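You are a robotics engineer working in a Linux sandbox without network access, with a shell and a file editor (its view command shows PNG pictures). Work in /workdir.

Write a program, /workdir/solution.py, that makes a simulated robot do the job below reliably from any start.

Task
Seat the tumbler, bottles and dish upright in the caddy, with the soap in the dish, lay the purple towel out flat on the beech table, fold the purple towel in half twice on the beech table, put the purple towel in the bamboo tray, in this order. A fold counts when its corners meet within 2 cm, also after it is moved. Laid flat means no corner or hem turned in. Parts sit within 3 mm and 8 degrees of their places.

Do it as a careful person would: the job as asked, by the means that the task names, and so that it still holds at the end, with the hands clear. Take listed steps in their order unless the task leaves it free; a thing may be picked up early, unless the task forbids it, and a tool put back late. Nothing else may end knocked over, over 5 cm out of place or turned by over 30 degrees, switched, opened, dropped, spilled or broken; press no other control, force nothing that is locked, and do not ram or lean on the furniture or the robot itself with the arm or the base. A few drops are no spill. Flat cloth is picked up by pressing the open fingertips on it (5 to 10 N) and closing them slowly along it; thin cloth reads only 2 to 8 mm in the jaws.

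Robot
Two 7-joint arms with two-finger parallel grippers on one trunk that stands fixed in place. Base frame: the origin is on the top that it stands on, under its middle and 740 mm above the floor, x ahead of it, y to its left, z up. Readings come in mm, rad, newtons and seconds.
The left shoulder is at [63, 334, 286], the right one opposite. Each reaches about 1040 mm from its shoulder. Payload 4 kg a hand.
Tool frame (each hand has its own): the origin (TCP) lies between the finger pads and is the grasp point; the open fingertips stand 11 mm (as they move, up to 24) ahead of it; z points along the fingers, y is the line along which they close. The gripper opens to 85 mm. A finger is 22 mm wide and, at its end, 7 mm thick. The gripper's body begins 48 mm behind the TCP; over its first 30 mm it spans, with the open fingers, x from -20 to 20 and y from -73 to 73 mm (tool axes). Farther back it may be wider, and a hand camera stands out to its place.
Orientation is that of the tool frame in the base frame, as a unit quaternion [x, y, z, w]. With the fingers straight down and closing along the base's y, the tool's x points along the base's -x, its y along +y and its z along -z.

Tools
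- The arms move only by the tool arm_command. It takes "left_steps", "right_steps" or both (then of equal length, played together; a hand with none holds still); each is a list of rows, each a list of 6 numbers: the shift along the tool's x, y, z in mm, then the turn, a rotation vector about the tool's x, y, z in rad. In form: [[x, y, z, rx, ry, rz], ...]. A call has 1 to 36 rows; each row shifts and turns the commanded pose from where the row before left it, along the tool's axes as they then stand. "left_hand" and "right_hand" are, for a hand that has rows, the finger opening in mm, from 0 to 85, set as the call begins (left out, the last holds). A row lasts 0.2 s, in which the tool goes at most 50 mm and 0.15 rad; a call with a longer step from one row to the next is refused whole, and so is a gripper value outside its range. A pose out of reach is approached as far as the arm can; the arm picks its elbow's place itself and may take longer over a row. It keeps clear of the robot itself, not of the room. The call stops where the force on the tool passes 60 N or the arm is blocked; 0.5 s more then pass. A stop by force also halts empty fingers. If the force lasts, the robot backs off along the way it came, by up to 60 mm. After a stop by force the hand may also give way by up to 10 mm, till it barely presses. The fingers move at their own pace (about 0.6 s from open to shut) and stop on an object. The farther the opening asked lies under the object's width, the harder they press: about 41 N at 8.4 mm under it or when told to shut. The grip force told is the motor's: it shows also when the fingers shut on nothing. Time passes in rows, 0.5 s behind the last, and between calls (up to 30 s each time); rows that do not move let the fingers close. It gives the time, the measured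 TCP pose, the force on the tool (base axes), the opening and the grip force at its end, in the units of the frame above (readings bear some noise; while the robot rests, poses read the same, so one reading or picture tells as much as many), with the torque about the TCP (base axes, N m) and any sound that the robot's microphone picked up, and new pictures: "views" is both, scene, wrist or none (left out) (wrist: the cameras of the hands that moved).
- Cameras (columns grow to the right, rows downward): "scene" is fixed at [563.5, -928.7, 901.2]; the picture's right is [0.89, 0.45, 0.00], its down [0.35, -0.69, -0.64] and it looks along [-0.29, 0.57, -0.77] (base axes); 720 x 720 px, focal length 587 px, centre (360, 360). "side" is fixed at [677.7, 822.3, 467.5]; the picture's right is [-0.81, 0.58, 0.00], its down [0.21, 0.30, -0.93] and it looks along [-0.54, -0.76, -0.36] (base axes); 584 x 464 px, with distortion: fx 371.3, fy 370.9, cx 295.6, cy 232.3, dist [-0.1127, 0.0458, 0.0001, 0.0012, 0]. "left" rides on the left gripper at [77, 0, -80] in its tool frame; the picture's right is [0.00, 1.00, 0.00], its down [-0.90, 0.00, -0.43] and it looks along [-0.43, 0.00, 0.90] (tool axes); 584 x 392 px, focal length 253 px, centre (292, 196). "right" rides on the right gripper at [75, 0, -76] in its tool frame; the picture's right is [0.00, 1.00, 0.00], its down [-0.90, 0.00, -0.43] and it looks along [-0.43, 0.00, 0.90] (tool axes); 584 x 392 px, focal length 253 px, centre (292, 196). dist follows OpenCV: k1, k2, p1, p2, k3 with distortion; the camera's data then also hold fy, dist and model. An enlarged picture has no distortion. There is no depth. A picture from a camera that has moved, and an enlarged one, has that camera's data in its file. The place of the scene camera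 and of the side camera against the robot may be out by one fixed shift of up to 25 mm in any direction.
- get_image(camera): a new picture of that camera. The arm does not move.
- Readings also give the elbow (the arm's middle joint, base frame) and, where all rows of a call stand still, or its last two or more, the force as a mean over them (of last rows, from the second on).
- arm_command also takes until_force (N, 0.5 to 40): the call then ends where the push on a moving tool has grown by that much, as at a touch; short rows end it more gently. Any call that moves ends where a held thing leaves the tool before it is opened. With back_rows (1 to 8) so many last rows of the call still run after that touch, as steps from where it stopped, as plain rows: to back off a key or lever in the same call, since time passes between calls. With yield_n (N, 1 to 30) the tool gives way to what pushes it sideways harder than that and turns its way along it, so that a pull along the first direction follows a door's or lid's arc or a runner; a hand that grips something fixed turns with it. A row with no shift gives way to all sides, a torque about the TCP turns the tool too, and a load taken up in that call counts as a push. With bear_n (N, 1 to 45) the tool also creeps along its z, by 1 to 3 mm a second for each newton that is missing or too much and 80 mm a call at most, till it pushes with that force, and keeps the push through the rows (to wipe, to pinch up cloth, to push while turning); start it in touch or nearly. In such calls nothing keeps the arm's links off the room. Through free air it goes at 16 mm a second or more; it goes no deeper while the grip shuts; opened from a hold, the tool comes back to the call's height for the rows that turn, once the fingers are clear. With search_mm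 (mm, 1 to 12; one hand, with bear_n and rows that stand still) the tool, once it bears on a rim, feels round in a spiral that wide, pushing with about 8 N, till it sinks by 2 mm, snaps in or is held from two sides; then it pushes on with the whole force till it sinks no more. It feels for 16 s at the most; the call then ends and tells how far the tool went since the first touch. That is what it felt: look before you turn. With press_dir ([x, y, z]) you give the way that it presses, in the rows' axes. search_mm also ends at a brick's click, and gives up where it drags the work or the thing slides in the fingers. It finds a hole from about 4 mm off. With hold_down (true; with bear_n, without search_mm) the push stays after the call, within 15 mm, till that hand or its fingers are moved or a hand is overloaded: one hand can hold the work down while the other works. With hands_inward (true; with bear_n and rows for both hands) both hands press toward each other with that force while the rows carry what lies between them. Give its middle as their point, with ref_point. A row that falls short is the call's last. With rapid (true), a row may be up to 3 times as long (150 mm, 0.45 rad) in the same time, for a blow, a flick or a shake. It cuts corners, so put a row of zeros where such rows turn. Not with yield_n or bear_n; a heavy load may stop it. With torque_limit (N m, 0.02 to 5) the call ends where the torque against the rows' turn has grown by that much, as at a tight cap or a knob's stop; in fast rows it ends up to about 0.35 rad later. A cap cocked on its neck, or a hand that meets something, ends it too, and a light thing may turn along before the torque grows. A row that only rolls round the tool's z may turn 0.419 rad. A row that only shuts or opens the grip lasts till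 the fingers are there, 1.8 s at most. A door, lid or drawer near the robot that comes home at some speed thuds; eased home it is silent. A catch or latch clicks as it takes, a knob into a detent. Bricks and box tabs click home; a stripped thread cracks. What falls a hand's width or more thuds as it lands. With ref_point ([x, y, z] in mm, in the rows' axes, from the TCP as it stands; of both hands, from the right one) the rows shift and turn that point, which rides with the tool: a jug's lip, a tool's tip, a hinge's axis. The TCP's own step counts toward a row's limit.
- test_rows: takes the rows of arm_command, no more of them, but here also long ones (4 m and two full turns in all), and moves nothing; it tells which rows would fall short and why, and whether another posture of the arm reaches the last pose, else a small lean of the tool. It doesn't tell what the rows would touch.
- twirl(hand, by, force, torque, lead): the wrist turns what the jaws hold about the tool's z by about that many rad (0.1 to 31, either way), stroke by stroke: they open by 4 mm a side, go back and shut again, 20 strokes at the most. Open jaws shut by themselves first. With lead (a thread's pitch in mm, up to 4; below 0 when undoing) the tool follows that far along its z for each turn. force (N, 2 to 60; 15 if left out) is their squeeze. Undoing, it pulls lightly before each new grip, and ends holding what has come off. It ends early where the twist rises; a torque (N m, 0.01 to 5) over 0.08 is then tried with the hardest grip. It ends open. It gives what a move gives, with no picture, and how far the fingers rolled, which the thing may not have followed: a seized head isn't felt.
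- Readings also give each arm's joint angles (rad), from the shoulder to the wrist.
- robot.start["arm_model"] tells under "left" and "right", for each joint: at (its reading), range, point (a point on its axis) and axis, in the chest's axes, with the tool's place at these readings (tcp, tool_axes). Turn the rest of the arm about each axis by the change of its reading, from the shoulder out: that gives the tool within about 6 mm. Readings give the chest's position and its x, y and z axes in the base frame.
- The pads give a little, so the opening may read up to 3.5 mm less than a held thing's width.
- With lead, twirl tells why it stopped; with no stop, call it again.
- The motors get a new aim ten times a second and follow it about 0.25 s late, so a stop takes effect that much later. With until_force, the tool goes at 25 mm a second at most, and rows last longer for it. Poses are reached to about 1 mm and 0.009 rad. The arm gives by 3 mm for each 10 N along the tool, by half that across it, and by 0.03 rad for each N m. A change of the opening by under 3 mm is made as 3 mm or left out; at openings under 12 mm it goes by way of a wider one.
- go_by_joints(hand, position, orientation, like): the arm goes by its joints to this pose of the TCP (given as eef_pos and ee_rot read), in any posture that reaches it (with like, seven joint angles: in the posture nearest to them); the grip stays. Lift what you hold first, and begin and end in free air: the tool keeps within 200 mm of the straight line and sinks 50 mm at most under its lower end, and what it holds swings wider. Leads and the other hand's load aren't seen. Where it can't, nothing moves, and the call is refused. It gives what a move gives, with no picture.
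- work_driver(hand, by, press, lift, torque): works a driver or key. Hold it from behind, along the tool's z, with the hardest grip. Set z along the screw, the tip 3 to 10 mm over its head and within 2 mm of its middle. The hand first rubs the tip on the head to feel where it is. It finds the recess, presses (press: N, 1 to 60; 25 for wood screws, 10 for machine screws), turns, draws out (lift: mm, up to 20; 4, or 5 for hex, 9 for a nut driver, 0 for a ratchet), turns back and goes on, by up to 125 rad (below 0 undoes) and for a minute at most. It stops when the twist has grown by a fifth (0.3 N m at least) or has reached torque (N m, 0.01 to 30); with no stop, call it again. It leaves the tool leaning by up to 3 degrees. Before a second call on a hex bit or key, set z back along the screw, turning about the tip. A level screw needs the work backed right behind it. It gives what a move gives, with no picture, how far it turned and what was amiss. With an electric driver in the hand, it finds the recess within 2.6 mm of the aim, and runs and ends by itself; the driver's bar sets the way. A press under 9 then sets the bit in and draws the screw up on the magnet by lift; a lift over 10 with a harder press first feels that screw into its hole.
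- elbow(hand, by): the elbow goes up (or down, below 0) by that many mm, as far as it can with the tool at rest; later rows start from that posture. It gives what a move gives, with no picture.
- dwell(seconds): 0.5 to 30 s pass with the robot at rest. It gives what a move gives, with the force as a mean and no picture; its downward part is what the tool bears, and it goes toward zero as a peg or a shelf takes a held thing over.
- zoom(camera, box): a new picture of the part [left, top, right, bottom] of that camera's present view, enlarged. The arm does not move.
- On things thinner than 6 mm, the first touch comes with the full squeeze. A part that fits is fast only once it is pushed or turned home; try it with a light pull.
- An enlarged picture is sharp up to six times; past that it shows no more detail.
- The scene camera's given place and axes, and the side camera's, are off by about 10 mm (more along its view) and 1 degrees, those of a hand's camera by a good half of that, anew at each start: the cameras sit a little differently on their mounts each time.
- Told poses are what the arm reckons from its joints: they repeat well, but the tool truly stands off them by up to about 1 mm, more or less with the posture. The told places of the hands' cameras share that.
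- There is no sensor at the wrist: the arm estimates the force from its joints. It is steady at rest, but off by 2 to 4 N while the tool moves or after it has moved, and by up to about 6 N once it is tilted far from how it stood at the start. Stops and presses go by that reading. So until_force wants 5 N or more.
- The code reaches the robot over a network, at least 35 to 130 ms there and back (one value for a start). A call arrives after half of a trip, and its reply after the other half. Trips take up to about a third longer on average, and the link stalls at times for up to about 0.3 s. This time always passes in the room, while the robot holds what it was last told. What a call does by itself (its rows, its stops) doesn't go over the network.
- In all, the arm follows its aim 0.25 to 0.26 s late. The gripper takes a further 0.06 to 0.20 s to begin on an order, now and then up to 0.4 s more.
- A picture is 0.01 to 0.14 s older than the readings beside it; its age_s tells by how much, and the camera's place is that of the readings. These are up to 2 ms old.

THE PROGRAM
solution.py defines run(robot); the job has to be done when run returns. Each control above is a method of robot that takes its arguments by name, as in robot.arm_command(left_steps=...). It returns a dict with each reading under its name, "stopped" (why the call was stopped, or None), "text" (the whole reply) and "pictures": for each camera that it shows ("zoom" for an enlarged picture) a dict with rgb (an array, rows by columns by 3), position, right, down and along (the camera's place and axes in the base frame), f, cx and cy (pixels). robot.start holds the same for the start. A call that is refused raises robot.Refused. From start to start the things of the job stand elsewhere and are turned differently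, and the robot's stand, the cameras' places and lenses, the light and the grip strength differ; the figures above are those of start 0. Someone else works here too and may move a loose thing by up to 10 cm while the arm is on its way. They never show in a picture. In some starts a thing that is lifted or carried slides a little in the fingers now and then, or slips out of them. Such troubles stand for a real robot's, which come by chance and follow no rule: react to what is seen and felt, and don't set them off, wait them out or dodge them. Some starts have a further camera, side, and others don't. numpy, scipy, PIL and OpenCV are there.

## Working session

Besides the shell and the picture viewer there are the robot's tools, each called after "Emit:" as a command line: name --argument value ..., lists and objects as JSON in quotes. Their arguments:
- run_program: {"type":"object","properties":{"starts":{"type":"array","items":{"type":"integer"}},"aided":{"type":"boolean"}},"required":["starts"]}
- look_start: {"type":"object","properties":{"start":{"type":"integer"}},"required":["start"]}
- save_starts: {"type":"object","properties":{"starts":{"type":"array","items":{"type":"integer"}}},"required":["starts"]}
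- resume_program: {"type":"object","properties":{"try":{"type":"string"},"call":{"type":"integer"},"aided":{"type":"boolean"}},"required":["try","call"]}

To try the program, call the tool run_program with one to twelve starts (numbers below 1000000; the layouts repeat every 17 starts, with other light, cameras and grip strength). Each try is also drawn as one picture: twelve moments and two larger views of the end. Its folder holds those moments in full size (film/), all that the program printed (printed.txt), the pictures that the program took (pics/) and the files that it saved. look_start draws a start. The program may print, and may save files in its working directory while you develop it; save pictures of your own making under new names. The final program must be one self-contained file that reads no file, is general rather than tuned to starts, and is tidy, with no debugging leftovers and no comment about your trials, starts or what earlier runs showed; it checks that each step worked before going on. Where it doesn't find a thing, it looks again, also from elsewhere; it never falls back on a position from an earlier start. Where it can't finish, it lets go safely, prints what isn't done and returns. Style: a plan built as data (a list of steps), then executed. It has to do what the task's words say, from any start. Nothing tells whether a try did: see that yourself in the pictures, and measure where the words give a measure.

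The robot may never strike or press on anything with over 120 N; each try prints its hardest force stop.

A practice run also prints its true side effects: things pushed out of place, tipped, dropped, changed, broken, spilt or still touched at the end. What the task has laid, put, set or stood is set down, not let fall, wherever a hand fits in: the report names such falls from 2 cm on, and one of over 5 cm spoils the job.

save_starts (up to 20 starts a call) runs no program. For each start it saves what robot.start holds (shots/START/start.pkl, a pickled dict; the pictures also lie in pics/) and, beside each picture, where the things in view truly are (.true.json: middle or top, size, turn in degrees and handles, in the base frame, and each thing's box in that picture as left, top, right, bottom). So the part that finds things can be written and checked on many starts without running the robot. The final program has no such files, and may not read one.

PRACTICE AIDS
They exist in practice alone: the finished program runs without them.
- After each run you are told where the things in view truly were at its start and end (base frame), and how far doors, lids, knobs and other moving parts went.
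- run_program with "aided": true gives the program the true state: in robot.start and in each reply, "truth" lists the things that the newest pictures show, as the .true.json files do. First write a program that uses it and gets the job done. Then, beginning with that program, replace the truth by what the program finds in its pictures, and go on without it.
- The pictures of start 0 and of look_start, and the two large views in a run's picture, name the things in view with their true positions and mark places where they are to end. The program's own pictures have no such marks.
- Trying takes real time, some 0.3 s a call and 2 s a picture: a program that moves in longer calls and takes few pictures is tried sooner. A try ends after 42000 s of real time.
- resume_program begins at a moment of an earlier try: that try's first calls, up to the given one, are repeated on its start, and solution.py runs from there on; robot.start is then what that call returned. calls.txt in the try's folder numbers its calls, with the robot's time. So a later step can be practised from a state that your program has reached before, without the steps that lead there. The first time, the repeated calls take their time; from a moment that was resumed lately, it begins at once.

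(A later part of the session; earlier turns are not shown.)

```bash
cd /workdir; cat dev/p1_core.py
```

```text
"""Fills the bathroom caddy, then spreads the towel, folds it twice and puts it in the tray.

Lengths are in mm and angles in degrees, in the robot's base frame.
"""
from collections import namedtuple
from itertools import combinations, product

import cv2
import numpy as np
from scipy import ndimage
from scipy.optimize import least_squares
from scipy.spatial.transform import Rotation

LEFT, RIGHT = 'left', 'right'
HANDS = (LEFT, RIGHT)
OTHER = {LEFT: RIGHT, RIGHT: LEFT}
SIDE = {LEFT: 1, RIGHT: -1}
SHOULDER = {LEFT: np.array([60., 330., 286.]), RIGHT: np.array([60., -330., 286.])}
UPPER_ARM, FOREARM, WRIST_TO_TCP = 420.8, 314.3, 309.5
WIDE_OPEN = 85
TABLE_FRONT = 570.
TOOL_DOWN = np.diag([-1., 1., -1.])
UP = np.array([0., 0., 1.])


class Trouble(Exception):
    """A step did not work as it should."""


# ---------------------------------------------------------------- geometry

def wrap(angle):
    return (angle + 180) % 360 - 180


def direction(angle):
    return np.array([np.cos(np.radians(angle)), np.sin(np.radians(angle))])


def bearing(vector):
    return np.degrees(np.arctan2(vector[1], vector[0]))


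def length(vector):
    return np.linalg.norm(vector, axis=-1)


def unit(vector):
    return vector / np.maximum(length(vector), 1e-9)[..., None]


def across(vector):
    """The plane vector turned a quarter turn to the left."""
    return np.stack([-vector[..., 1], vector[..., 0]], axis=-1)


def cross(a, b):
    return a[..., 0] * b[..., 1] - a[..., 1] * b[..., 0]


def turn(vector):
    return Rotation.from_rotvec(vector, degrees=True).as_matrix()


def tool_axes(yaw, lean=(0., 0.)):
    return turn([lean[1], -lean[0], 0]) @ turn([0, 0, yaw]) @ TOOL_DOWN


class Pose(namedtuple('Pose', 'position yaw lean', defaults=[(0., 0.)])):
    """A tool pose. The hand camera looks the way of `yaw`; the fingers point down,
    tipped toward the plane vector `lean` by that vector's length in degrees."""

    @property
    def axes(self):
        return tool_axes(self.yaw, self.lean)


def pose_of(position, axes):
    lean = np.degrees(np.arccos(np.clip(-axes[2, 2], -1, 1))) * unit(axes[:2, 2])
    upright = turn([lean[1], -lean[0], 0]).T @ axes
    return Pose(np.array(position, float), bearing(-upright[:, 0]), lean)


def finger_reach(opening):
    """How far the fingertips stand ahead of the TCP."""
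    return np.sqrt(3266 - (opening / 2 - 5.5) ** 2) - 32.9


def heading(hand, position):
    return bearing(np.asarray(position[:2]) - SHOULDER[hand][:2])


def wrist_twist(hand, position, yaw):
    """About the last joint's angle; the joint cannot pass half a turn."""
    return wrap(yaw - heading(hand, position) - 180)


def easier_yaw(hand, position, yaw):
    """Of the two yaws with the same closing line, the one that twists the wrist less."""
    return min((yaw, yaw + 180), key=lambda y: abs(wrist_twist(hand, position, y)))


def elbow_and_wrist(hand, position, axes):
    """Where these joints are with the elbow up."""
    wrist = position - WRIST_TO_TCP * axes[:, 2] - SHOULDER[hand]
    span = np.clip(length(wrist), 110, 734)
    slope = (np.arctan2(length(wrist[:2]), wrist[2])
             - np.arccos((UPPER_ARM ** 2 + span ** 2 - FOREARM ** 2) / (2 * UPPER_ARM * span)))
    return SHOULDER[hand] + UPPER_ARM * np.r_[np.sin(slope) * unit(wrist[:2]), np.cos(slope)], SHOULDER[hand] + wrist


def last_joint(hand, pose):
    """The last joint's angle, also for a leaning tool."""
    elbow, wrist = elbow_and_wrist(hand, pose.position, pose.axes)
    return bearing((wrist - elbow) @ pose.axes)


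def reach_margin(hand, position, axes):
    """Positive where the arm takes this pose with ease and its elbow stays over the table."""
    elbow, wrist = elbow_and_wrist(hand, position, axes)
    span, radius = length(wrist - SHOULDER[hand]), length((wrist - SHOULDER[hand])[:2])
    bend = np.degrees(np.arccos(np.clip(unit(wrist - elbow) @ axes[:, 2], -1, 1)))
    return min(span - 265, 705 - span, 3 * (110 - bend), elbow[0] + 80, radius - 70)


def balls(start, end, radius):
    """A rod as a row of balls (x, y, z, radius)."""
    count = int(length(np.subtract(end, start)) / radius) + 2
    return np.column_stack([np.linspace(start, end, count), np.full(count, float(radius))])


def gap(these, those):
    return np.min(length(these[:, None, :3] - those[:, :3]) - these[:, None, 3] - those[:, 3])


HAND_SHAPE = np.vstack([
    balls((0, 0, -310), (0, 0, -115), 46),      # wrist
    balls((0, -50, -70), (0, 50, -70), 22),     # knuckles
    balls((0, 0, -50), (0, 0, 10), 16),         # fingers
    balls((-45, 0, -85), (-45, 0, -115), 20),   # cable box
    balls((45, 0, -110), (80, 0, -88), 19),     # camera
    balls((62, -32, -152), (62, 32, -152), 24)])
TRUNK_SHAPE = np.vstack([
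    balls((0, 0, 0), (0, 0, 900), 18), balls((0, 0, 0), (0, 0, 30), 46), balls((-90, 0, 108), (45, 0, 108), 26),
    *[balls(shoulder * (1, 1, 0), shoulder, 52) for shoulder in SHOULDER.values()]])


def hand_shape(position, axes):
    return np.column_stack([position + HAND_SHAPE[:, :3] @ axes.T, HAND_SHAPE[:, 3]])


def arm_shape(hand, position, axes):
    elbow, wrist = elbow_and_wrist(hand, position, axes)
    return np.vstack([balls(SHOULDER[hand], elbow, 50), balls(elbow, wrist, 46), hand_shape(position, axes)])


def arms_gap(poses):
    return gap(*(arm_shape(hand, poses[hand].position, poses[hand].axes) for hand in HANDS))


# ---------------------------------------------------------------- the arms

class Arms:
    """Motion and readings."""

    def __init__(self, robot):
        self.robot = robot
        self.state = dict(robot.start)
        self.camera_fix = {hand: np.zeros(6) for hand in HANDS}
        self.obstacles = TRUNK_SHAPE

    def call(self, name, **arguments):
        try:
            reply = getattr(self.robot, name)(**arguments)
        except self.robot.Refused as refusal:
            raise Trouble(f'{name} was refused: {refusal}') from refusal
        self.state.update(reply)
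        return reply

    def position(self, hand):
        return np.array(self.state[f'{hand}_eef_pos'], float)

    def axes(self, hand):
        return Rotation.from_quat(self.state[f'{hand}_ee_rot']).as_matrix()

    def pose(self, hand):
        return pose_of(self.position(hand), self.axes(hand))

    def poses(self):
        return {hand: self.pose(hand) for hand in HANDS}

    def opening(self, hand):
        return self.state[f'{hand}_opening']

    def force(self, hand):
        return np.array(self.state[f'{hand}_contact_force'], float)

    def reachable(self, hand, point, yaw, along=None, lean=(0., 0.), ahead=0.):
        """The pose with the point so far ahead of the TCP, and the least further lean (along a line) that it needs."""
        lines = [direction(heading(hand, point)), direction(0)] if along is None else [along]
        for tip, line in product(sorted(range(-45, 76, 3), key=abs), lines):
            axes = tool_axes(yaw, lean + tip * line)
            position = np.asarray(point, float) - ahead * axes[:, 2]
            if reach_margin(hand, position, axes) > 0 and gap(hand_shape(position, axes), self.obstacles) > 10:
                return Pose(position, yaw, lean + tip * line)
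        raise Trouble(f'the {hand} hand cannot reach {np.round(point)}')

    def shifted(self, hand, shift):
        pose = self.pose(hand)
        return self.reachable(hand, pose.position + shift, pose.yaw, lean=pose.lean)

    def at_height(self, hand, height):
        pose = self.pose(hand)
        return self.reachable(hand, (*pose.position[:2], height), pose.yaw)

    def in_the_open(self, hand, height):
        """The pose at this height over the hand, brought out from between the arms' bases and off the other hand."""
        x, _, z = self.position(hand)
        return self.shifted(hand, (max(250 - x, 0), 60 * SIDE[hand] * (arms_gap(self.poses()) < 80), height - z))

    def _waypoints(self, hand, poses):
        """The present pose and the given ones as vectors, each yaw wound into the wrist's range."""
        here = self.pose(hand)
        joint = -SIDE[hand] * np.degrees(self.state[f'{hand}_joint angles'][6])
        twists = [joint + wrap(wrist_twist(hand, here.position, here.yaw) - joint)]
        for previous, pose in zip([here] + poses, poses):
            twist = wrist_twist(hand, pose.position, pose.yaw)
            if abs(wrap(pose.yaw - previous.yaw)) < 1:
                twist = twists[-1] + wrap(twist - twists[-1])
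            twists.append(twist)
        return np.array([[*pose.position, heading(hand, pose.position) + 180 + twist, *pose.lean]
                         for pose, twist in zip([here] + poses, twists)])

    def _check_way(self, tracks):
        """Refuses a move that would bring a hand against an obstacle, or the arms against each other."""
        gaps = []
        for moment in zip(*tracks.values()):
            poses = self.poses() | dict(zip(tracks, moment))
            gaps.append([arms_gap(poses)] + [gap(hand_shape(p.position, p.axes), self.obstacles) for p in moment])
        if np.any(np.min(gaps, axis=0) < np.minimum(gaps[0], 0) - 2):
            raise Trouble('the way is not clear')

    def raise_elbow(self, hand):
        """Brings an elbow that has wandered back to where the clearance checks take it to be."""
        elbow, _ = elbow_and_wrist(hand, self.position(hand), self.axes(hand))
        if length(elbow - self.state[f'{hand}_elbow']) > 90:
            self.call('elbow', hand=hand, by=float(elbow[2] - self.state[f'{hand}_elbow'][2] + 10))

    def move(self, paths, step=45., swing=8., openings=None, rest=0, **options):
        """Takes each hand through its poses. Returns whether a touch that was asked for ended the move."""
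        paths = {hand: path if isinstance(path, list) else [path] for hand, path in paths.items()}
        points = {hand: self._waypoints(hand, path) for hand, path in paths.items()}
        legs = np.array([np.diff(p, axis=0) for p in points.values()])
        counts = np.ceil(np.maximum(length(legs[..., :3]) / step, 1.03 * length(legs[..., 3:]) / swing).max(axis=0))
        times = np.concatenate([[0]] + [i + np.arange(1, n + 1) / n for i, n in enumerate(np.maximum(counts, 1))])
        tracks, rows = {}, {}
        for hand, p in points.items():
            line = np.array([np.interp(times, np.arange(len(p)), column) for column in p.T]).T
            track = tracks[hand] = [Pose(q[:3], q[3], q[4:]) for q in line]
            rows[hand] = [[*(a.axes.T @ (b.position - a.position)), *Rotation.from_matrix(a.axes.T @ b.axes).as_rotvec()]
                          for a, b in zip(track, track[1:])] + [[0.] * 6] * rest
        self._check_way(tracks)
        options.update({f'{hand}_hand': float(np.clip(width, 0, WIDE_OPEN)) for hand, width in (openings or {}).items()})
        for first in range(0, len(times) - 1 + rest, 36):
            part = {f'{hand}_steps': np.array(r[first:first + 36]).tolist() for hand, r in rows.items()}
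            stopped = self.call('arm_command', **part, **options)['stopped']
            if stopped and 'until_force' in options and 'left the tool' not in stopped:
                return True
            if stopped:
                raise Trouble(stopped)
        for hand, p in points.items():
            if length(self.position(hand) - p[-1, :3]) > 20:
                raise Trouble(f'the {hand} hand fell short of {np.round(p[-1, :3])}')
            if p[-1, 2] > 200:
                self.raise_elbow(hand)
        return False

    def unfold(self, hand):
        """Turns a wrist that is bent the other way round into its usual posture."""
        joints = self.state[f'{hand}_joint angles']
        if joints[5] < 0 or abs(joints[4]) > 2:
            here = self.position(hand)
            facing = heading(hand, here)
            self.call('go_by_joints', hand=hand, position=[*here[:2], max(here[2], 320.)],
                      orientation=Rotation.from_matrix(tool_axes(facing + 180)).as_quat().tolist(),
                      like=[-SIDE[hand] * np.radians(facing), 0.5, 0., 1.1, 0., 1.5, 0.])

    def grip(self, openings, rows=1, **options):
        for hand, width in openings.items():
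            options.update({f'{hand}_hand': float(np.clip(width, 0, WIDE_OPEN)), f'{hand}_steps': [[0.] * 6] * rows})
        return self.call('arm_command', **options)

    def view(self, hand, box=None):
        if box is None:
            picture = self.call('get_image', camera=hand)['pictures'][hand]
        else:
            picture = self.call('zoom', camera=hand, box=[int(round(b)) for b in box])['pictures']['zoom']
        return View(picture, self.axes(hand), self.camera_fix[hand])

    def calibrate(self, centres):
        """Turns each hand about its camera, finds how the camera sits on its mount, and returns the views."""
        views = {hand: [] for hand in centres}
        for spin, tip in ((-85, 0), (0, 20), (0, -20), (85, 0)):
            poses = {}
            for hand, centre in centres.items():
                yaw = heading(hand, centre) + 180 + SIDE[hand] * spin
                lean = tip * across(direction(yaw)) - 8 * direction(yaw)
                told = self.robot.start['pictures'][hand]['position'] - np.array(self.robot.start[f'{hand}_eef_pos'])
                offset = Rotation.from_quat(self.robot.start[f'{hand}_ee_rot']).inv().apply(told)
                poses[hand] = Pose(centre - tool_axes(yaw, lean) @ offset, yaw, lean)
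            self.move(poses, openings={hand: WIDE_OPEN for hand in centres}, rest=1)
            for hand in centres:
                views[hand].append(self.view(hand))
        for hand, centre in centres.items():
            self.camera_fix[hand] = align(views[hand], centre[:2])
        return views


# ---------------------------------------------------------------- pictures

class View:
    """A picture with its camera; `fix` is the camera's shift and turn on its mount."""

    def __init__(self, picture, mount, fix):
        self.rgb = np.asarray(picture['rgb'])
        self.focal = float(picture['f'])
        self.centre = np.array([picture['cx'], picture['cy']], float) - 0.5
        self.size = np.array(self.rgb.shape[1::-1])
        self.mount = mount
        self.told_origin = np.array(picture['position'], float)
        told = np.array([picture['right'], picture['down'], picture['along']], float).T
        self.told_axes = Rotation.from_matrix(told).as_matrix()
        self.refit(fix)

    def refit(self, fix):
        self.origin = self.told_origin + self.mount @ fix[:3]
        self.axes = turn(self.mount @ fix[3:]) @ self.told_axes

    def pixel(self, points):
        local = (np.asarray(points) - self.origin) @ self.axes
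        return self.centre + self.focal * local[..., :2] / np.maximum(local[..., 2:], 1.)

    def ray(self, pixels):
        flat = (np.asarray(pixels, float) - self.centre) / self.focal
        return unit(flat @ self.axes[:, :2].T + self.axes[:, 2])

    def on_plane(self, pixels, height):
        ray = self.ray(pixels)
        return self.origin + ray * ((height - self.origin[2]) / np.minimum(ray[..., 2], -0.05))[..., None]

    def logs(self, blur=0.8):
        """The logarithms of red, green and blue."""
        return np.moveaxis(np.log(cv2.GaussianBlur(self.rgb.astype(np.float32), (0, 0), blur) + 8), 2, 0)

    def clear(self, pixels, margin=3):
        """Which pixels lie in the picture and are not hidden by the camera's own open fingers."""
        pixels = np.asarray(pixels)
        inside = np.all((pixels >= margin) & (pixels < self.size - margin), axis=-1)
        in_tool = self.ray(pixels) @ self.mount
        ahead, aside = -in_tool[..., 0] / in_tool[..., 2], np.abs(in_tool[..., 1] / in_tool[..., 2])
        return inside & (ahead < np.where(aside < 0.36, 1.25, 0.66))


def sample(image, pixels):
    pixels = np.asarray(pixels)
    return ndimage.map_coordinates(image, [pixels[..., 1], pixels[..., 0]], order=1, mode='nearest')


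def lifted(points, height):
    """Plane points as points in space at the given height."""
    points = np.asarray(points, float)
    return np.concatenate([points, np.full(points.shape[:-1] + (1,), float(height))], axis=-1)



def align(views, middle):
    """The camera's shift and turn on its mount that make views from one spot agree; the views take it on."""
    xs, ys = np.arange(middle[0] - 260, TABLE_FRONT + 20, 1.5), middle[1] + np.arange(-260, 260, 1.5)
    grid = lifted(np.stack(np.meshgrid(xs, ys), axis=-1), 8)
    greys = [view.logs(0.6).mean(axis=0) for view in views]
    clear = [ndimage.binary_erosion(view.clear(view.pixel(grid)), iterations=12)[::3, ::3] for view in views]
    usual = np.array([5, 5, 5, 0.5, 0.5, 0.5])

    def mismatch(fix, blur):
        plans = []
        for view, grey in zip(views, greys):
            view.refit(fix * usual)
            plan = cv2.remap(grey, view.pixel(grid).astype(np.float32), None, cv2.INTER_CUBIC, None, cv2.BORDER_REPLICATE)
            plans.append((cv2.GaussianBlur(plan, (0, 0), blur) - cv2.GaussianBlur(plan, (0, 0), 2.5 * blur))[::3, ::3])
        return np.concatenate([40 * (plans[i] - plans[j])[clear[i] & clear[j]]
                               for i, j in combinations(range(len(views)), 2)] + [fix])

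    fix = np.zeros(6)
    for blur in (6, 6, 6, 3, 3, 3, 1.5, 1.5, 1.2, 1.2):
        errors = mismatch(fix, blur)
        slopes = np.column_stack([(mismatch(fix + step, blur) - errors) / 0.1 for step in 0.1 * np.eye(6)])
        weights = 1 / np.sqrt(1 + errors ** 2)
        fix -= np.linalg.lstsq(slopes * weights[:, None], errors * weights, rcond=None)[0]
    for view in views:
        view.refit(fix * usual)
    return fix * usual
```

```bash
cd /workdir; cat dev/p3_towel.py
```

```text
# ---------------------------------------------------------------- seeing the towel

TOWEL_LONG, TOWEL_SHORT, CLOTH = 497., 300., 4.

# A convex corner of an outline: where it is, its angle, its index on the outline and the directions of its sides.
Corner = namedtuple('Corner', 'point angle index sides')


class Edge(namedtuple('Edge', 'start end whole')):
    """A straight stretch of an outline, with the cloth on its left; `whole` if it is a full side of the towel."""

    @property
    def is_long(self):
        return length(self.end - self.start) > TOWEL_SHORT + 25


def cloth_mask(view):
    """The patch of purplish pixels that holds the most surely purple ones."""
    red, green, blue = view.logs()
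    sure = ndimage.binary_opening((red + blue - 2 * green > 0.3) & (blue > red - 0.05), iterations=2)
    likely = ndimage.binary_opening((red + blue - 2 * green > 0.22) & (blue > green - 0.02) & (red > green + 0.03))
    labels, _ = ndimage.label(sure | likely)
    areas = np.bincount(labels[sure], minlength=1)
    if areas.max() < 600:
        raise Trouble('the towel is not in view')
    return ndimage.binary_fill_holes(labels == areas.argmax())


def tip_ray(view, distance):
    """The line of sight to the middle of the lowest finger's length of a hanging cloth."""
    rays = view.ray(np.argwhere(cloth_mask(view))[:, ::-1])
    lowest = rays[np.argmin(rays[:, 2] / length(rays[:, :2]))]
    return unit(rays[length(rays - lowest) < 42 / distance].mean(axis=0))


def meeting_point(origins, rays):
    """The point nearest to some lines of sight, and its greatest distance from one of them."""
    aside = np.eye(3) - np.einsum('ni,nj->nij', rays, rays)
    point = np.linalg.solve(aside.sum(axis=0), np.einsum('nij,nj->i', aside, origins))
    return point, length(np.einsum('nij,nj->ni', aside, point - origins)).max()


class Outline:
    """The outline of the purple cloth in a view, taken as lying at the given height."""

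    SPACING = 2.

    def __init__(self, view, height=CLOTH):
        self.view, self.height = view, height
        contours, _ = cv2.findContours(cloth_mask(view).astype(np.uint8), cv2.RETR_EXTERNAL, cv2.CHAIN_APPROX_NONE)
        pixels = max(contours, key=len)[::-1, 0].astype(float)
        pixels = self._sharpened(ndimage.gaussian_filter1d(pixels, 1., axis=0, mode='wrap'))
        points = view.on_plane(pixels, height)[:, :2]
        if cross(points, np.roll(points, -1, axis=0)).sum() < 0:
            points = points[::-1]
        points = np.vstack([points, points[:1]])
        arc = np.r_[0, np.cumsum(length(np.diff(points, axis=0)))]
        self.points = np.array([np.interp(np.arange(0, arc[-1], self.SPACING), arc, c) for c in points.T]).T
        self.seen = view.clear(view.pixel(lifted(self.points, height)))
        moments = cv2.moments(self.points.astype(np.float32))
        self.area = moments['m00']
        self.middle = np.array([moments['m10'], moments['m01']]) / self.area

    def _sharpened(self, pixels):
        """Moves each outline pixel to where the colour changes most."""
        rgb = cv2.GaussianBlur(self.view.rgb.astype(np.float32), (0, 0), 0.8)
        tint = (rgb[..., 2] - rgb[..., 1]) / (rgb.sum(axis=2) + 30)
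        normal = across(unit(np.roll(pixels, -2, axis=0) - np.roll(pixels, 2, axis=0)))
        offsets = np.arange(-3, 3.1, 0.5)
        change = np.abs(np.gradient(sample(tint, pixels[:, None] + offsets[:, None] * normal[:, None]), axis=1)) ** 2
        shift = change @ offsets / (change.sum(axis=1) + 1e-9)
        return pixels + ndimage.gaussian_filter1d(shift, 1., mode='wrap')[:, None] * normal

    def along(self, index, start, stop):
        """Indices of the outline from `start` to `stop` mm past an index (before it, where negative)."""
        steps = np.arange(abs(start), abs(stop) + 1, self.SPACING) * np.sign(stop) / self.SPACING
        return (index + steps.astype(int)) % len(self.points)

    def inward(self, index, span=50):
        """The direction that halves the outline's angle at an index."""
        ends = self.points[[self.along(index, span, span)[0], self.along(index, span, -span)[0]]]
        back, ahead = unit(ends - self.points[index])[::-1]
        return direction(bearing(ahead) + (bearing(back) - bearing(ahead)) % 360 / 2)

    def depth(self, point):
        """How far inside the outline a point lies."""
        return cv2.pointPolygonTest(self.points.astype(np.float32), tuple(map(float, point)), True)

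    def corners(self, least, most):
        """Sharp convex corners with straight edges."""
        before, after = (np.roll(self.points, k, axis=0) - self.points for k in (12, -12))
        bend = np.degrees(np.arctan2(cross(after, before), np.sum(after * before, axis=1))) % 360
        found = []
        for index in np.flatnonzero((bend == ndimage.minimum_filter1d(bend, 25, mode='wrap')) & (bend < 135)):
            sides = [self.along(index, 8, reach) for reach in (50, -50)]
            if not all(self.seen[side].all() for side in sides):
                continue
            lines = [fit_line(self.points[side]) for side in sides]
            (p, u, rough_u), (q, v, rough_v) = lines
            angle = np.degrees(np.arccos(np.clip(u @ v, -1, 1)))
            if not least < angle < most or max(rough_u, rough_v) > 2.:
                continue
            point = p + u * cross(q - p, v) / cross(u, v)
            if length(point - self.points[index]) < 9:
                found.append(Corner(point, angle, index, (u, v)))
        return found

    def straight_run(self, index, way, tolerance=10.):
        """Where the outline stops running straight from an index, forward or back (way 1 or -1)."""
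        indices = self.along(index, 8, way * 540)
        for count in range(20, len(indices), 2):
            points = self.points[indices[:count]]
            chord = unit(points[-1] - points[0])
            if np.abs(cross(chord, points - points[0])).max() > tolerance or not self.seen[indices[count]]:
                break
        return self.points[indices[count - 6]]

    def edges(self):
        """The straight stretches that begin at a square corner and are long enough to hold the towel by."""
        corners, found = self.corners(75, 105), []
        for corner, way in product(corners, (1, -1)):
            end = self.straight_run(corner.index, way)
            mates = [c.point for c in corners if length(c.point - end) < 30]
            end = mates[0] if mates else end
            size = length(end - corner.point)
            whole = bool(mates) and min(abs(size - TOWEL_LONG), abs(size - TOWEL_SHORT)) < 15
            if size > 190:
                found.append(Edge(*(corner.point, end)[::way], whole))
        return found

    def rectangle(self):
        """The least rectangle round the outline: middle, direction of its side nearest to x, and its two sizes."""
        middle, sizes, angle = cv2.minAreaRect(self.points.astype(np.float32))
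        quarters = round(angle / 90)
        return np.array(middle), direction(angle - 90 * quarters), np.array(sizes[::-1] if quarters % 2 else sizes)


def fit_line(points):
    """A point of the best line, its direction from the first point to the last, and the points' scatter about it."""
    middle = points.mean(axis=0)
    way = np.linalg.svd(points - middle, full_matrices=False)[2][0]
    way = way * np.sign(way @ (points[-1] - points[0]))
    return middle, way, cross(way, points - middle).std()


# ---------------------------------------------------------------- handling the towel

FINGERTIP = 23.     # ahead of the TCP
PINCH_OPENING, PINCH_FORCE, HEM_INSET = 60, 9, 42.
PINCH_TAKES = PINCH_OPENING / 2     # the cloth on each side of a pinch that goes into the jaws
FLAT_REAR = 64.
HANG_X, HANG_Y, HANG_HEIGHT, TIP_HEIGHT = 440., -50., 775., 240.


def level(hand, position, roll, tilt=90.):
    """A pose that points toward the other arm's side, with the camera below (roll 0) or above (roll 180)."""
    return Pose(np.array(position, float), 180 + SIDE[hand] * (90 - roll), np.array([0., -tilt * SIDE[hand]]))


class TowelWork:
    """Works the towel in the free lane of the table between the caddy (at y = low) and the tray (at y = high)."""

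    def __init__(self, arms, low, high):
        self.arms, self.low, self.high = arms, low, high
        self.middle = (low + high) / 2
        self.flat_y = float(np.clip(-60., low + 180, high - 160))

    # ---- looking

    def park(self, hand):
        return self.arms.reachable(hand, (400, self.middle + 340 * SIDE[hand], 330), 180)

    def survey(self, cloth_height=CLOTH, spot=None):
        """The towel's outline, as whole as can be had, with the hands empty."""
        arms, outlines = self.arms, []
        spot = (330, self.flat_y) if spot is None else spot
        spares = [(430, self.high), (430, self.low), (200, self.middle)]
        for yaw, height in ((270, 370), (180, 420), (270, 440), (180, 440), (270, 440)):
            hand = LEFT if spot[1] > self.high - 100 else RIGHT
            arms.move({hand: arms.reachable(hand, (*spot, height), yaw), OTHER[hand]: self.park(OTHER[hand])},
                      openings={hand: WIDE_OPEN})
            try:
                outlines.append(Outline(arms.view(hand), cloth_height))
            except Trouble:
                spares.append(spares.pop(0))
                spot = spares[-1]
                continue
            if outlines[-1].seen.all():
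                return outlines[-1]
            if len(outlines) == 3:
                break
            spot = np.clip(outlines[-1].middle, (220, self.low), (480, self.high + 100))
        if not outlines:
            raise Trouble('the towel was not found')
        return max(outlines, key=lambda outline: outline.area)

    def is_free(self, point, margin):
        return self.low + margin < point[1] < self.high - margin and 60 + margin < point[0] < TABLE_FRONT - margin

    # ---- holding

    def holds(self, hand):
        return 0.9 < self.arms.opening(hand) < 45

    def carry(self, paths, step=35., **options):
        self.arms.move(paths, step=step, **options)
        if not all(self.holds(hand) for hand in paths):
            raise Trouble('the cloth slipped out')

    def pinch(self, paths, opening=PINCH_OPENING, force=PINCH_FORCE):
        """Brings the open fingertips down along the paths, presses them on the cloth and shuts them."""
        arms = self.arms
        for extra in (0, 4, 7):
            arms.move(paths, openings={hand: opening + extra for hand in paths})
            arms.grip({hand: opening + extra for hand in paths}, rows=2, bear_n=force + extra)
            arms.grip({hand: 0 for hand in paths}, bear_n=force + extra)
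            paths = {hand: [arms.shifted(hand, 20 * UP), path[-1]] for hand, path in paths.items()
                     if not (arms.opening(hand) > 3.2 and self.holds(hand))}
            if not paths:
                return
        raise Trouble('the jaws caught no cloth')

    def release(self, hands, opening=WIDE_OPEN, follow=(0., 0.)):
        """Lets go, moving by `follow` as the fingers open, and rises."""
        arms = self.arms
        arms.move({hand: arms.shifted(hand, (*follow, 0)) for hand in hands}, step=10, rest=2,
                  openings={hand: opening for hand in hands})
        self.rise(hands)

    def rise(self, hands):
        self.arms.move({hand: [self.arms.shifted(hand, 70 * UP), self.arms.in_the_open(hand, 260)] for hand in hands})

    def put_down(self):
        """Lowers whatever cloth the hands hold onto the lane, lets go and takes the hands away."""
        arms = self.arms
        holding = [hand for hand in HANDS if self.holds(hand)]
        if holding and max(arms.position(hand)[2] for hand in holding) < 90:
            self.release(holding)
            holding = []
        for hand in sorted(set(HANDS) - set(holding), key=lambda h: -arms.position(h)[2]):
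            clear = arms.shifted(hand, max(0, 240 - arms.position(hand)[2]) * UP)
            arms.move({hand: [clear, self.park(hand)]}, openings={hand: WIDE_OPEN})
        if holding:
            aside = 130 * (len(holding) - 1)
            arms.move({hand: [arms.reachable(hand, (370, self.middle + aside * SIDE[hand], z), 180) for z in (420, 70)]
                       for hand in holding}, step=35)
            self.release(holding)

    # ---- from a heap to a towel folded along its diagonal

    def hang_from(self, outline, attempt):
        """One hand pinches the towel at a corner, or else at an end, and holds it up. Returns that hand."""
        arms = self.arms
        spots = {index: outline.points[index] + 40 * outline.inward(index) for index in range(0, len(outline.points), 3)}
        free = [index for index, spot in spots.items() if self.is_free(spot, 40)]
        if not free:
            raise Trouble('no part of the towel lies free')
        index = max(free, key=lambda i: outline.points[i] @ direction(137 * attempt))
        hand = LEFT if spots[index][1] > self.high - 120 else RIGHT
        yaw = easier_yaw(hand, spots[index], bearing(outline.inward(index)))
        arms.move({h: self.park(h) for h in HANDS})
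        self.pinch({hand: [arms.reachable(hand, (*spots[index], z), yaw, direction(yaw), ahead=FINGERTIP)
                           for z in (180, 60, 12)]})
        self.carry({hand: [arms.at_height(hand, 330), level(hand, (HANG_X, HANG_Y, HANG_HEIGHT), 180)]}, rest=4)
        return hand

    def take_tip(self, hand):
        """Takes the lowest tip of the towel that hangs from the other hand, and returns the distance between the grips."""
        arms, holder, side = self.arms, OTHER[hand], SIDE[hand]

        def sight(shift):
            arms.move({hand: level(hand, (HANG_X + shift, HANG_Y + 190 * side, TIP_HEIGHT + 55), 0)},
                      openings={hand: WIDE_OPEN}, rest=1)
            view = arms.view(hand)
            return view.origin, tip_ray(view, 270)

        for _ in range(5):
            origin, ray = sight(0)
            rise = TIP_HEIGHT - origin[2] - ray[2] * (HANG_Y - origin[1]) / ray[1]
            lift = np.clip(arms.position(holder)[2] + (max(rise, -130) if rise < 25 else rise + 30), 470, HANG_HEIGHT + 40)
            self.carry({holder: level(holder, (HANG_X, HANG_Y, lift), 180)}, rest=2)
            if rise < -130 and lift > 470:
                continue
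            tip, miss = meeting_point(*map(np.array, zip(sight(-60), sight(60))))
            if miss > 12 or length(tip - (HANG_X, HANG_Y, TIP_HEIGHT)) > 150 or tip[2] < 200:
                continue
            arms.move({hand: [level(hand, tip + (0, back * side, 0), 0) for back in (110, 50, 0)]}, step=30)
            arms.grip({hand: 0})
            if self.holds(hand):
                return length(arms.position(hand) - arms.position(holder))
        raise Trouble('the hanging tip was not caught')

    def hand_over(self, hand, distance):
        """Both hands hold the towel: this one takes it up, and the other lets go."""
        arms, other, aside = self.arms, OTHER[hand], max(60., 0.25 * distance)
        self.carry({hand: [level(hand, (HANG_X, HANG_Y + aside * SIDE[hand], 520), 90),
                           level(hand, (HANG_X, HANG_Y, HANG_HEIGHT), 180)],
                    other: [level(other, (HANG_X, HANG_Y + aside * SIDE[other], 520), 90),
                            level(other, (HANG_X, HANG_Y + 1.6 * aside * SIDE[other], HANG_HEIGHT - 0.65 * distance), 0, 70)]})
        arms.grip({other: WIDE_OPEN})
        arms.move({other: arms.pose(other)._replace(position=arms.position(other) - 50 * arms.axes(other)[:, 2])}, rest=3)

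    def lay_diagonal(self, distance):
        """The hands hold opposite corners: the towel is drawn out and laid down doubled, which bares a short edge."""
        arms, angle = self.arms, 72
        line, ahead = direction(angle), direction(angle - 90)
        yaws = {LEFT: angle + 180, RIGHT: angle + 40}
        end = np.array([400, max(self.low + 80, -260)])
        self.carry({hand: arms.reachable(hand, (400, -20 + 0.36 * distance * SIDE[hand], 480), yaws[hand],
                                         lean=np.array([0., -35. * SIDE[hand]])) for hand in HANDS})

        def places(*stations):
            return {RIGHT: [arms.reachable(RIGHT, (*(end - back * ahead), z), yaws[RIGHT]) for back, z in stations],
                    LEFT: [arms.reachable(LEFT, (*(end - back * ahead + (distance - 8) * line), max(z, 70)), yaws[LEFT])
                           for back, z in stations]}
        self.carry(places((200, 420), (280, 350)), rest=3)
        self.carry(places((280, 290), (240, 235), (110, 110), (0, 42)))
        self.release([LEFT])

    def lay_by_ear(self):
        """The right hand holds a corner of the doubled towel: the left takes the next one, and they lay the towel out."""
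        arms, held = self.arms, self.arms.position(RIGHT)[:2]
        arms.move({LEFT: arms.reachable(LEFT, (*(held + (-90, 270)), 260), 270)}, openings={LEFT: WIDE_OPEN})
        ears = [corner for corner in Outline(arms.view(LEFT)).corners(70, 110)
                if 140 < length(corner.point - held) < TOWEL_SHORT + 10 and self.is_free(corner.point, 40)]
        if not ears:
            raise Trouble('no corner lies next to the held one')
        ear = min(ears, key=lambda corner: corner.point[0])
        along, inward = sorted(ear.sides, key=lambda side: side @ (ear.point - held))
        point = ear.point + 16 * along + HEM_INSET * inward
        hang = TOWEL_LONG - HEM_INSET - PINCH_TAKES
        end = np.array([FLAT_REAR + 60, self.flat_y + 5])
        plan = self.plan_drape([point, point + 245 * along], end + (hang + 50, 0), end, hang + 20, holding=RIGHT)
        self.drape(plan, (-10, 0), holding=RIGHT)

    def open_up(self, outline, attempt):
        """A hanging towel ends in a corner, and one that hangs from a corner ends in the opposite one."""
        hand = OTHER[self.hang_from(outline, attempt)]
        distance = self.take_tip(hand)
        for _ in range(4):
            self.hand_over(hand, distance)
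            hand = OTHER[hand]
            distance = self.take_tip(hand)
            if distance > 495:
                self.lay_diagonal(distance)
                return self.lay_by_ear()
        raise Trouble('no two opposite corners were caught')

    # ---- two hands side by side

    def abreast(self, stations, span, flips, tip=(0., 0.), pinching=False):
        """Paths for the fingertips of both hands; a station is the place midway and the bearing from right to left."""
        paths = {hand: [] for hand in HANDS}
        for point, height, angle in stations:
            line = direction(angle)
            for spread in range(0, 31, 5):
                poses = {hand: self.arms.reachable(hand, (*(point + SIDE[hand] * span / 2 * line), height),
                                                   angle + flips[hand], line if pinching else None,
                                                   tip - SIDE[hand] * spread * line, FINGERTIP) for hand in HANDS}
                if arms_gap(poses) > 15:
                    break
            else:
                raise Trouble('the hands would touch')
            for hand, pose in poses.items():
                paths[hand].append(pose._replace(position=pose.position + 11 * np.sin(np.radians(length(pose.lean))) * UP))
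        return paths

    def plan_abreast(self, span, *legs, holding=None):
        """Paths for legs of stations, each with its lean, with the hands turned as suits them best; None if none do."""
        plans = []
        for flips in ({LEFT: a, RIGHT: b} for a, b in product((0, 180), repeat=2)):
            try:
                paths = [self.abreast(stations, span - 3 * (n > 0), flips, tip, n == 0) for n, (stations, tip) in enumerate(legs)]
            except Trouble:
                continue
            if holding and abs(wrap(paths[0][holding][0].yaw - self.arms.pose(holding).yaw)) > 90:
                continue
            poses = {hand: [pose for path in paths for pose in path[hand]] for hand in HANDS}
            twist = np.abs(np.unwrap([[last_joint(hand, p) for p in poses[hand]] for hand in HANDS], period=360)).max()
            if twist < 160:
                plans.append((twist / 10 + sum(length(path[hand][-1].lean) for path in paths for hand in HANDS), paths))
        return min(plans, key=lambda plan: plan[0], default=(0, None))[1]

    def plan_drape(self, points, start, end, hang, thickness=CLOTH, tip=0, holding=None):
        """Plans to pinch the towel across the line through two points, let it hang, and draw it down onto the table.

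        The cloth, `hang` long, first touches the table at `start`; the hands finish with their middle at `end`.
        """
        start, end = np.array(start, float), np.array(end, float)
        way = unit(end - start)
        final = 90 if abs(way[0]) > abs(way[1]) else 0
        final += wrap(2 * (bearing(way) + 90 - final)) / 2
        first = final + wrap(2 * (bearing(points[1] - points[0]) - final)) / 2
        middle, upright = np.mean(points, axis=0), np.zeros(2)
        down = [(middle, z, first) for z in (200, 50, thickness - 1)]
        up = [(middle, 100, first), (start + 110 * way, hang + 50, final), (start - 15 * way, hang + 40, final)]
        out = [(start, hang - 15, final), ((start + end) / 2, 0.45 * hang + 5, final), (end - 30 * way, thickness + 36, final),
               (end + 3 * way, thickness + 24, final), (end, thickness + 8, final)]
        return self.plan_abreast(length(points[1] - points[0]), (down, upright), (up, upright), (out, tip * way),
                                 holding=holding)

    def drape(self, plan, follow, opening=PINCH_OPENING, force=PINCH_FORCE, holding=None):
        if plan is None:
            raise Trouble('the hands cannot take this hold')
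        if not holding:
            self.arms.move({hand: self.park(hand) for hand in HANDS})
        self.pinch({hand: path for hand, path in plan[0].items() if hand != holding}, opening, force)
        self.carry(plan[1], rest=4)
        self.carry(plan[2], step=30)
        self.release(HANDS, opening + 10, follow)

    # ---- laying flat

    def hem_points(self, outline, edge):
        """The places nearest to an edge's ends where both fingers land on cloth that lies on the table."""
        along = unit(edge.end - edge.start)
        inward, points = across(along), []
        for end, way in ((edge.start, along), (edge.end, -along)):
            for distance in range(16, 130, 4):
                rim = outline.points[np.argmin(length(outline.points - end - distance * way)
                                               + 3 * np.abs((outline.points - end) @ way - distance))]
                point = rim + HEM_INSET * inward
                fingers = [point + k * PINCH_TAKES * inward for k in (-1, 1)]
                if outline.depth(fingers[1]) > 12 and all(self.is_free(f, 8) for f in fingers):
                    points.append(point)
                    break
        return points if len(points) == 2 and length(points[1] - points[0]) > 165 else None

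    def plan_lay(self, outline, edge):
        """Plans to hang the towel from an edge and lay it out with its length along x. Returns the plan and its way.

        A pinched hem tends to stay turned under. Laid forward, it ends over the table's front edge and drops open.
        """
        points, inset = self.hem_points(outline, edge), HEM_INSET + PINCH_TAKES
        if points is None:
            return None, None
        along = unit(edge.end - edge.start)
        outward = -across(along)
        hang = (TOWEL_SHORT if edge.is_long else TOWEL_LONG) - inset
        if edge.is_long:
            way = direction(90 * np.sign(outward[1]))
            end = np.array([FLAT_REAR + TOWEL_LONG / 2, self.flat_y]) + (TOWEL_SHORT / 2 - inset) * way
            start = end - (hang + 45) * way
        elif outward[0] < 0:
            way, end = direction(180), np.array([FLAT_REAR + inset, self.flat_y])
            start = end - (hang + 35) * way
        else:
            way, start, end = direction(0), np.array([135, max(self.flat_y, -80)]), np.array([565, self.flat_y])
        line = across(way) * np.sign(across(way) @ along)
        shift = line * ((np.mean(points, axis=0) - (edge.start + edge.end) / 2) @ along)
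        return self.plan_drape(points, start + shift, end + shift, hang), way

    def draw_back(self, edge):
        """Presses two fingertips on the towel near its rear edge and slides it into its place."""
        arms, along = self.arms, unit(edge.start - edge.end)
        down, back = {}, {}
        for hand in HANDS:
            start = (edge.start + edge.end) / 2 - 35 * across(along) + 100 * SIDE[hand] * along
            end = np.array([FLAT_REAR + 35, self.flat_y + 100 * SIDE[hand]])
            last = arms.reachable(hand, (*end, CLOTH + 4), 180, lean=np.array([-15., 0.]), ahead=FINGERTIP)
            down[hand] = [last._replace(position=last.position + (*(start - end), rise)) for rise in (150, 40, 2)]
            back[hand] = np.r_[end - start, 0]
        arms.move({hand: self.park(hand) for hand in HANDS})
        arms.move(down, openings={hand: 0 for hand in HANDS})
        arms.grip({hand: 0 for hand in HANDS}, rows=2, bear_n=DRAG)
        arms.move({hand: arms.pose(hand)._replace(position=arms.position(hand) + back[hand]) for hand in HANDS},
                  step=10, bear_n=DRAG)
        self.rise(HANDS)

    @staticmethod
    def is_flat(outline):
        _, _, sizes = outline.rectangle()
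        return (np.abs(sizes - (TOWEL_LONG, TOWEL_SHORT)).max() < 15 and outline.area > 0.96 * sizes.prod()
                and len(outline.corners(80, 100)) == 4 and outline.points[:, 0].max() < TABLE_FRONT + 25)
```

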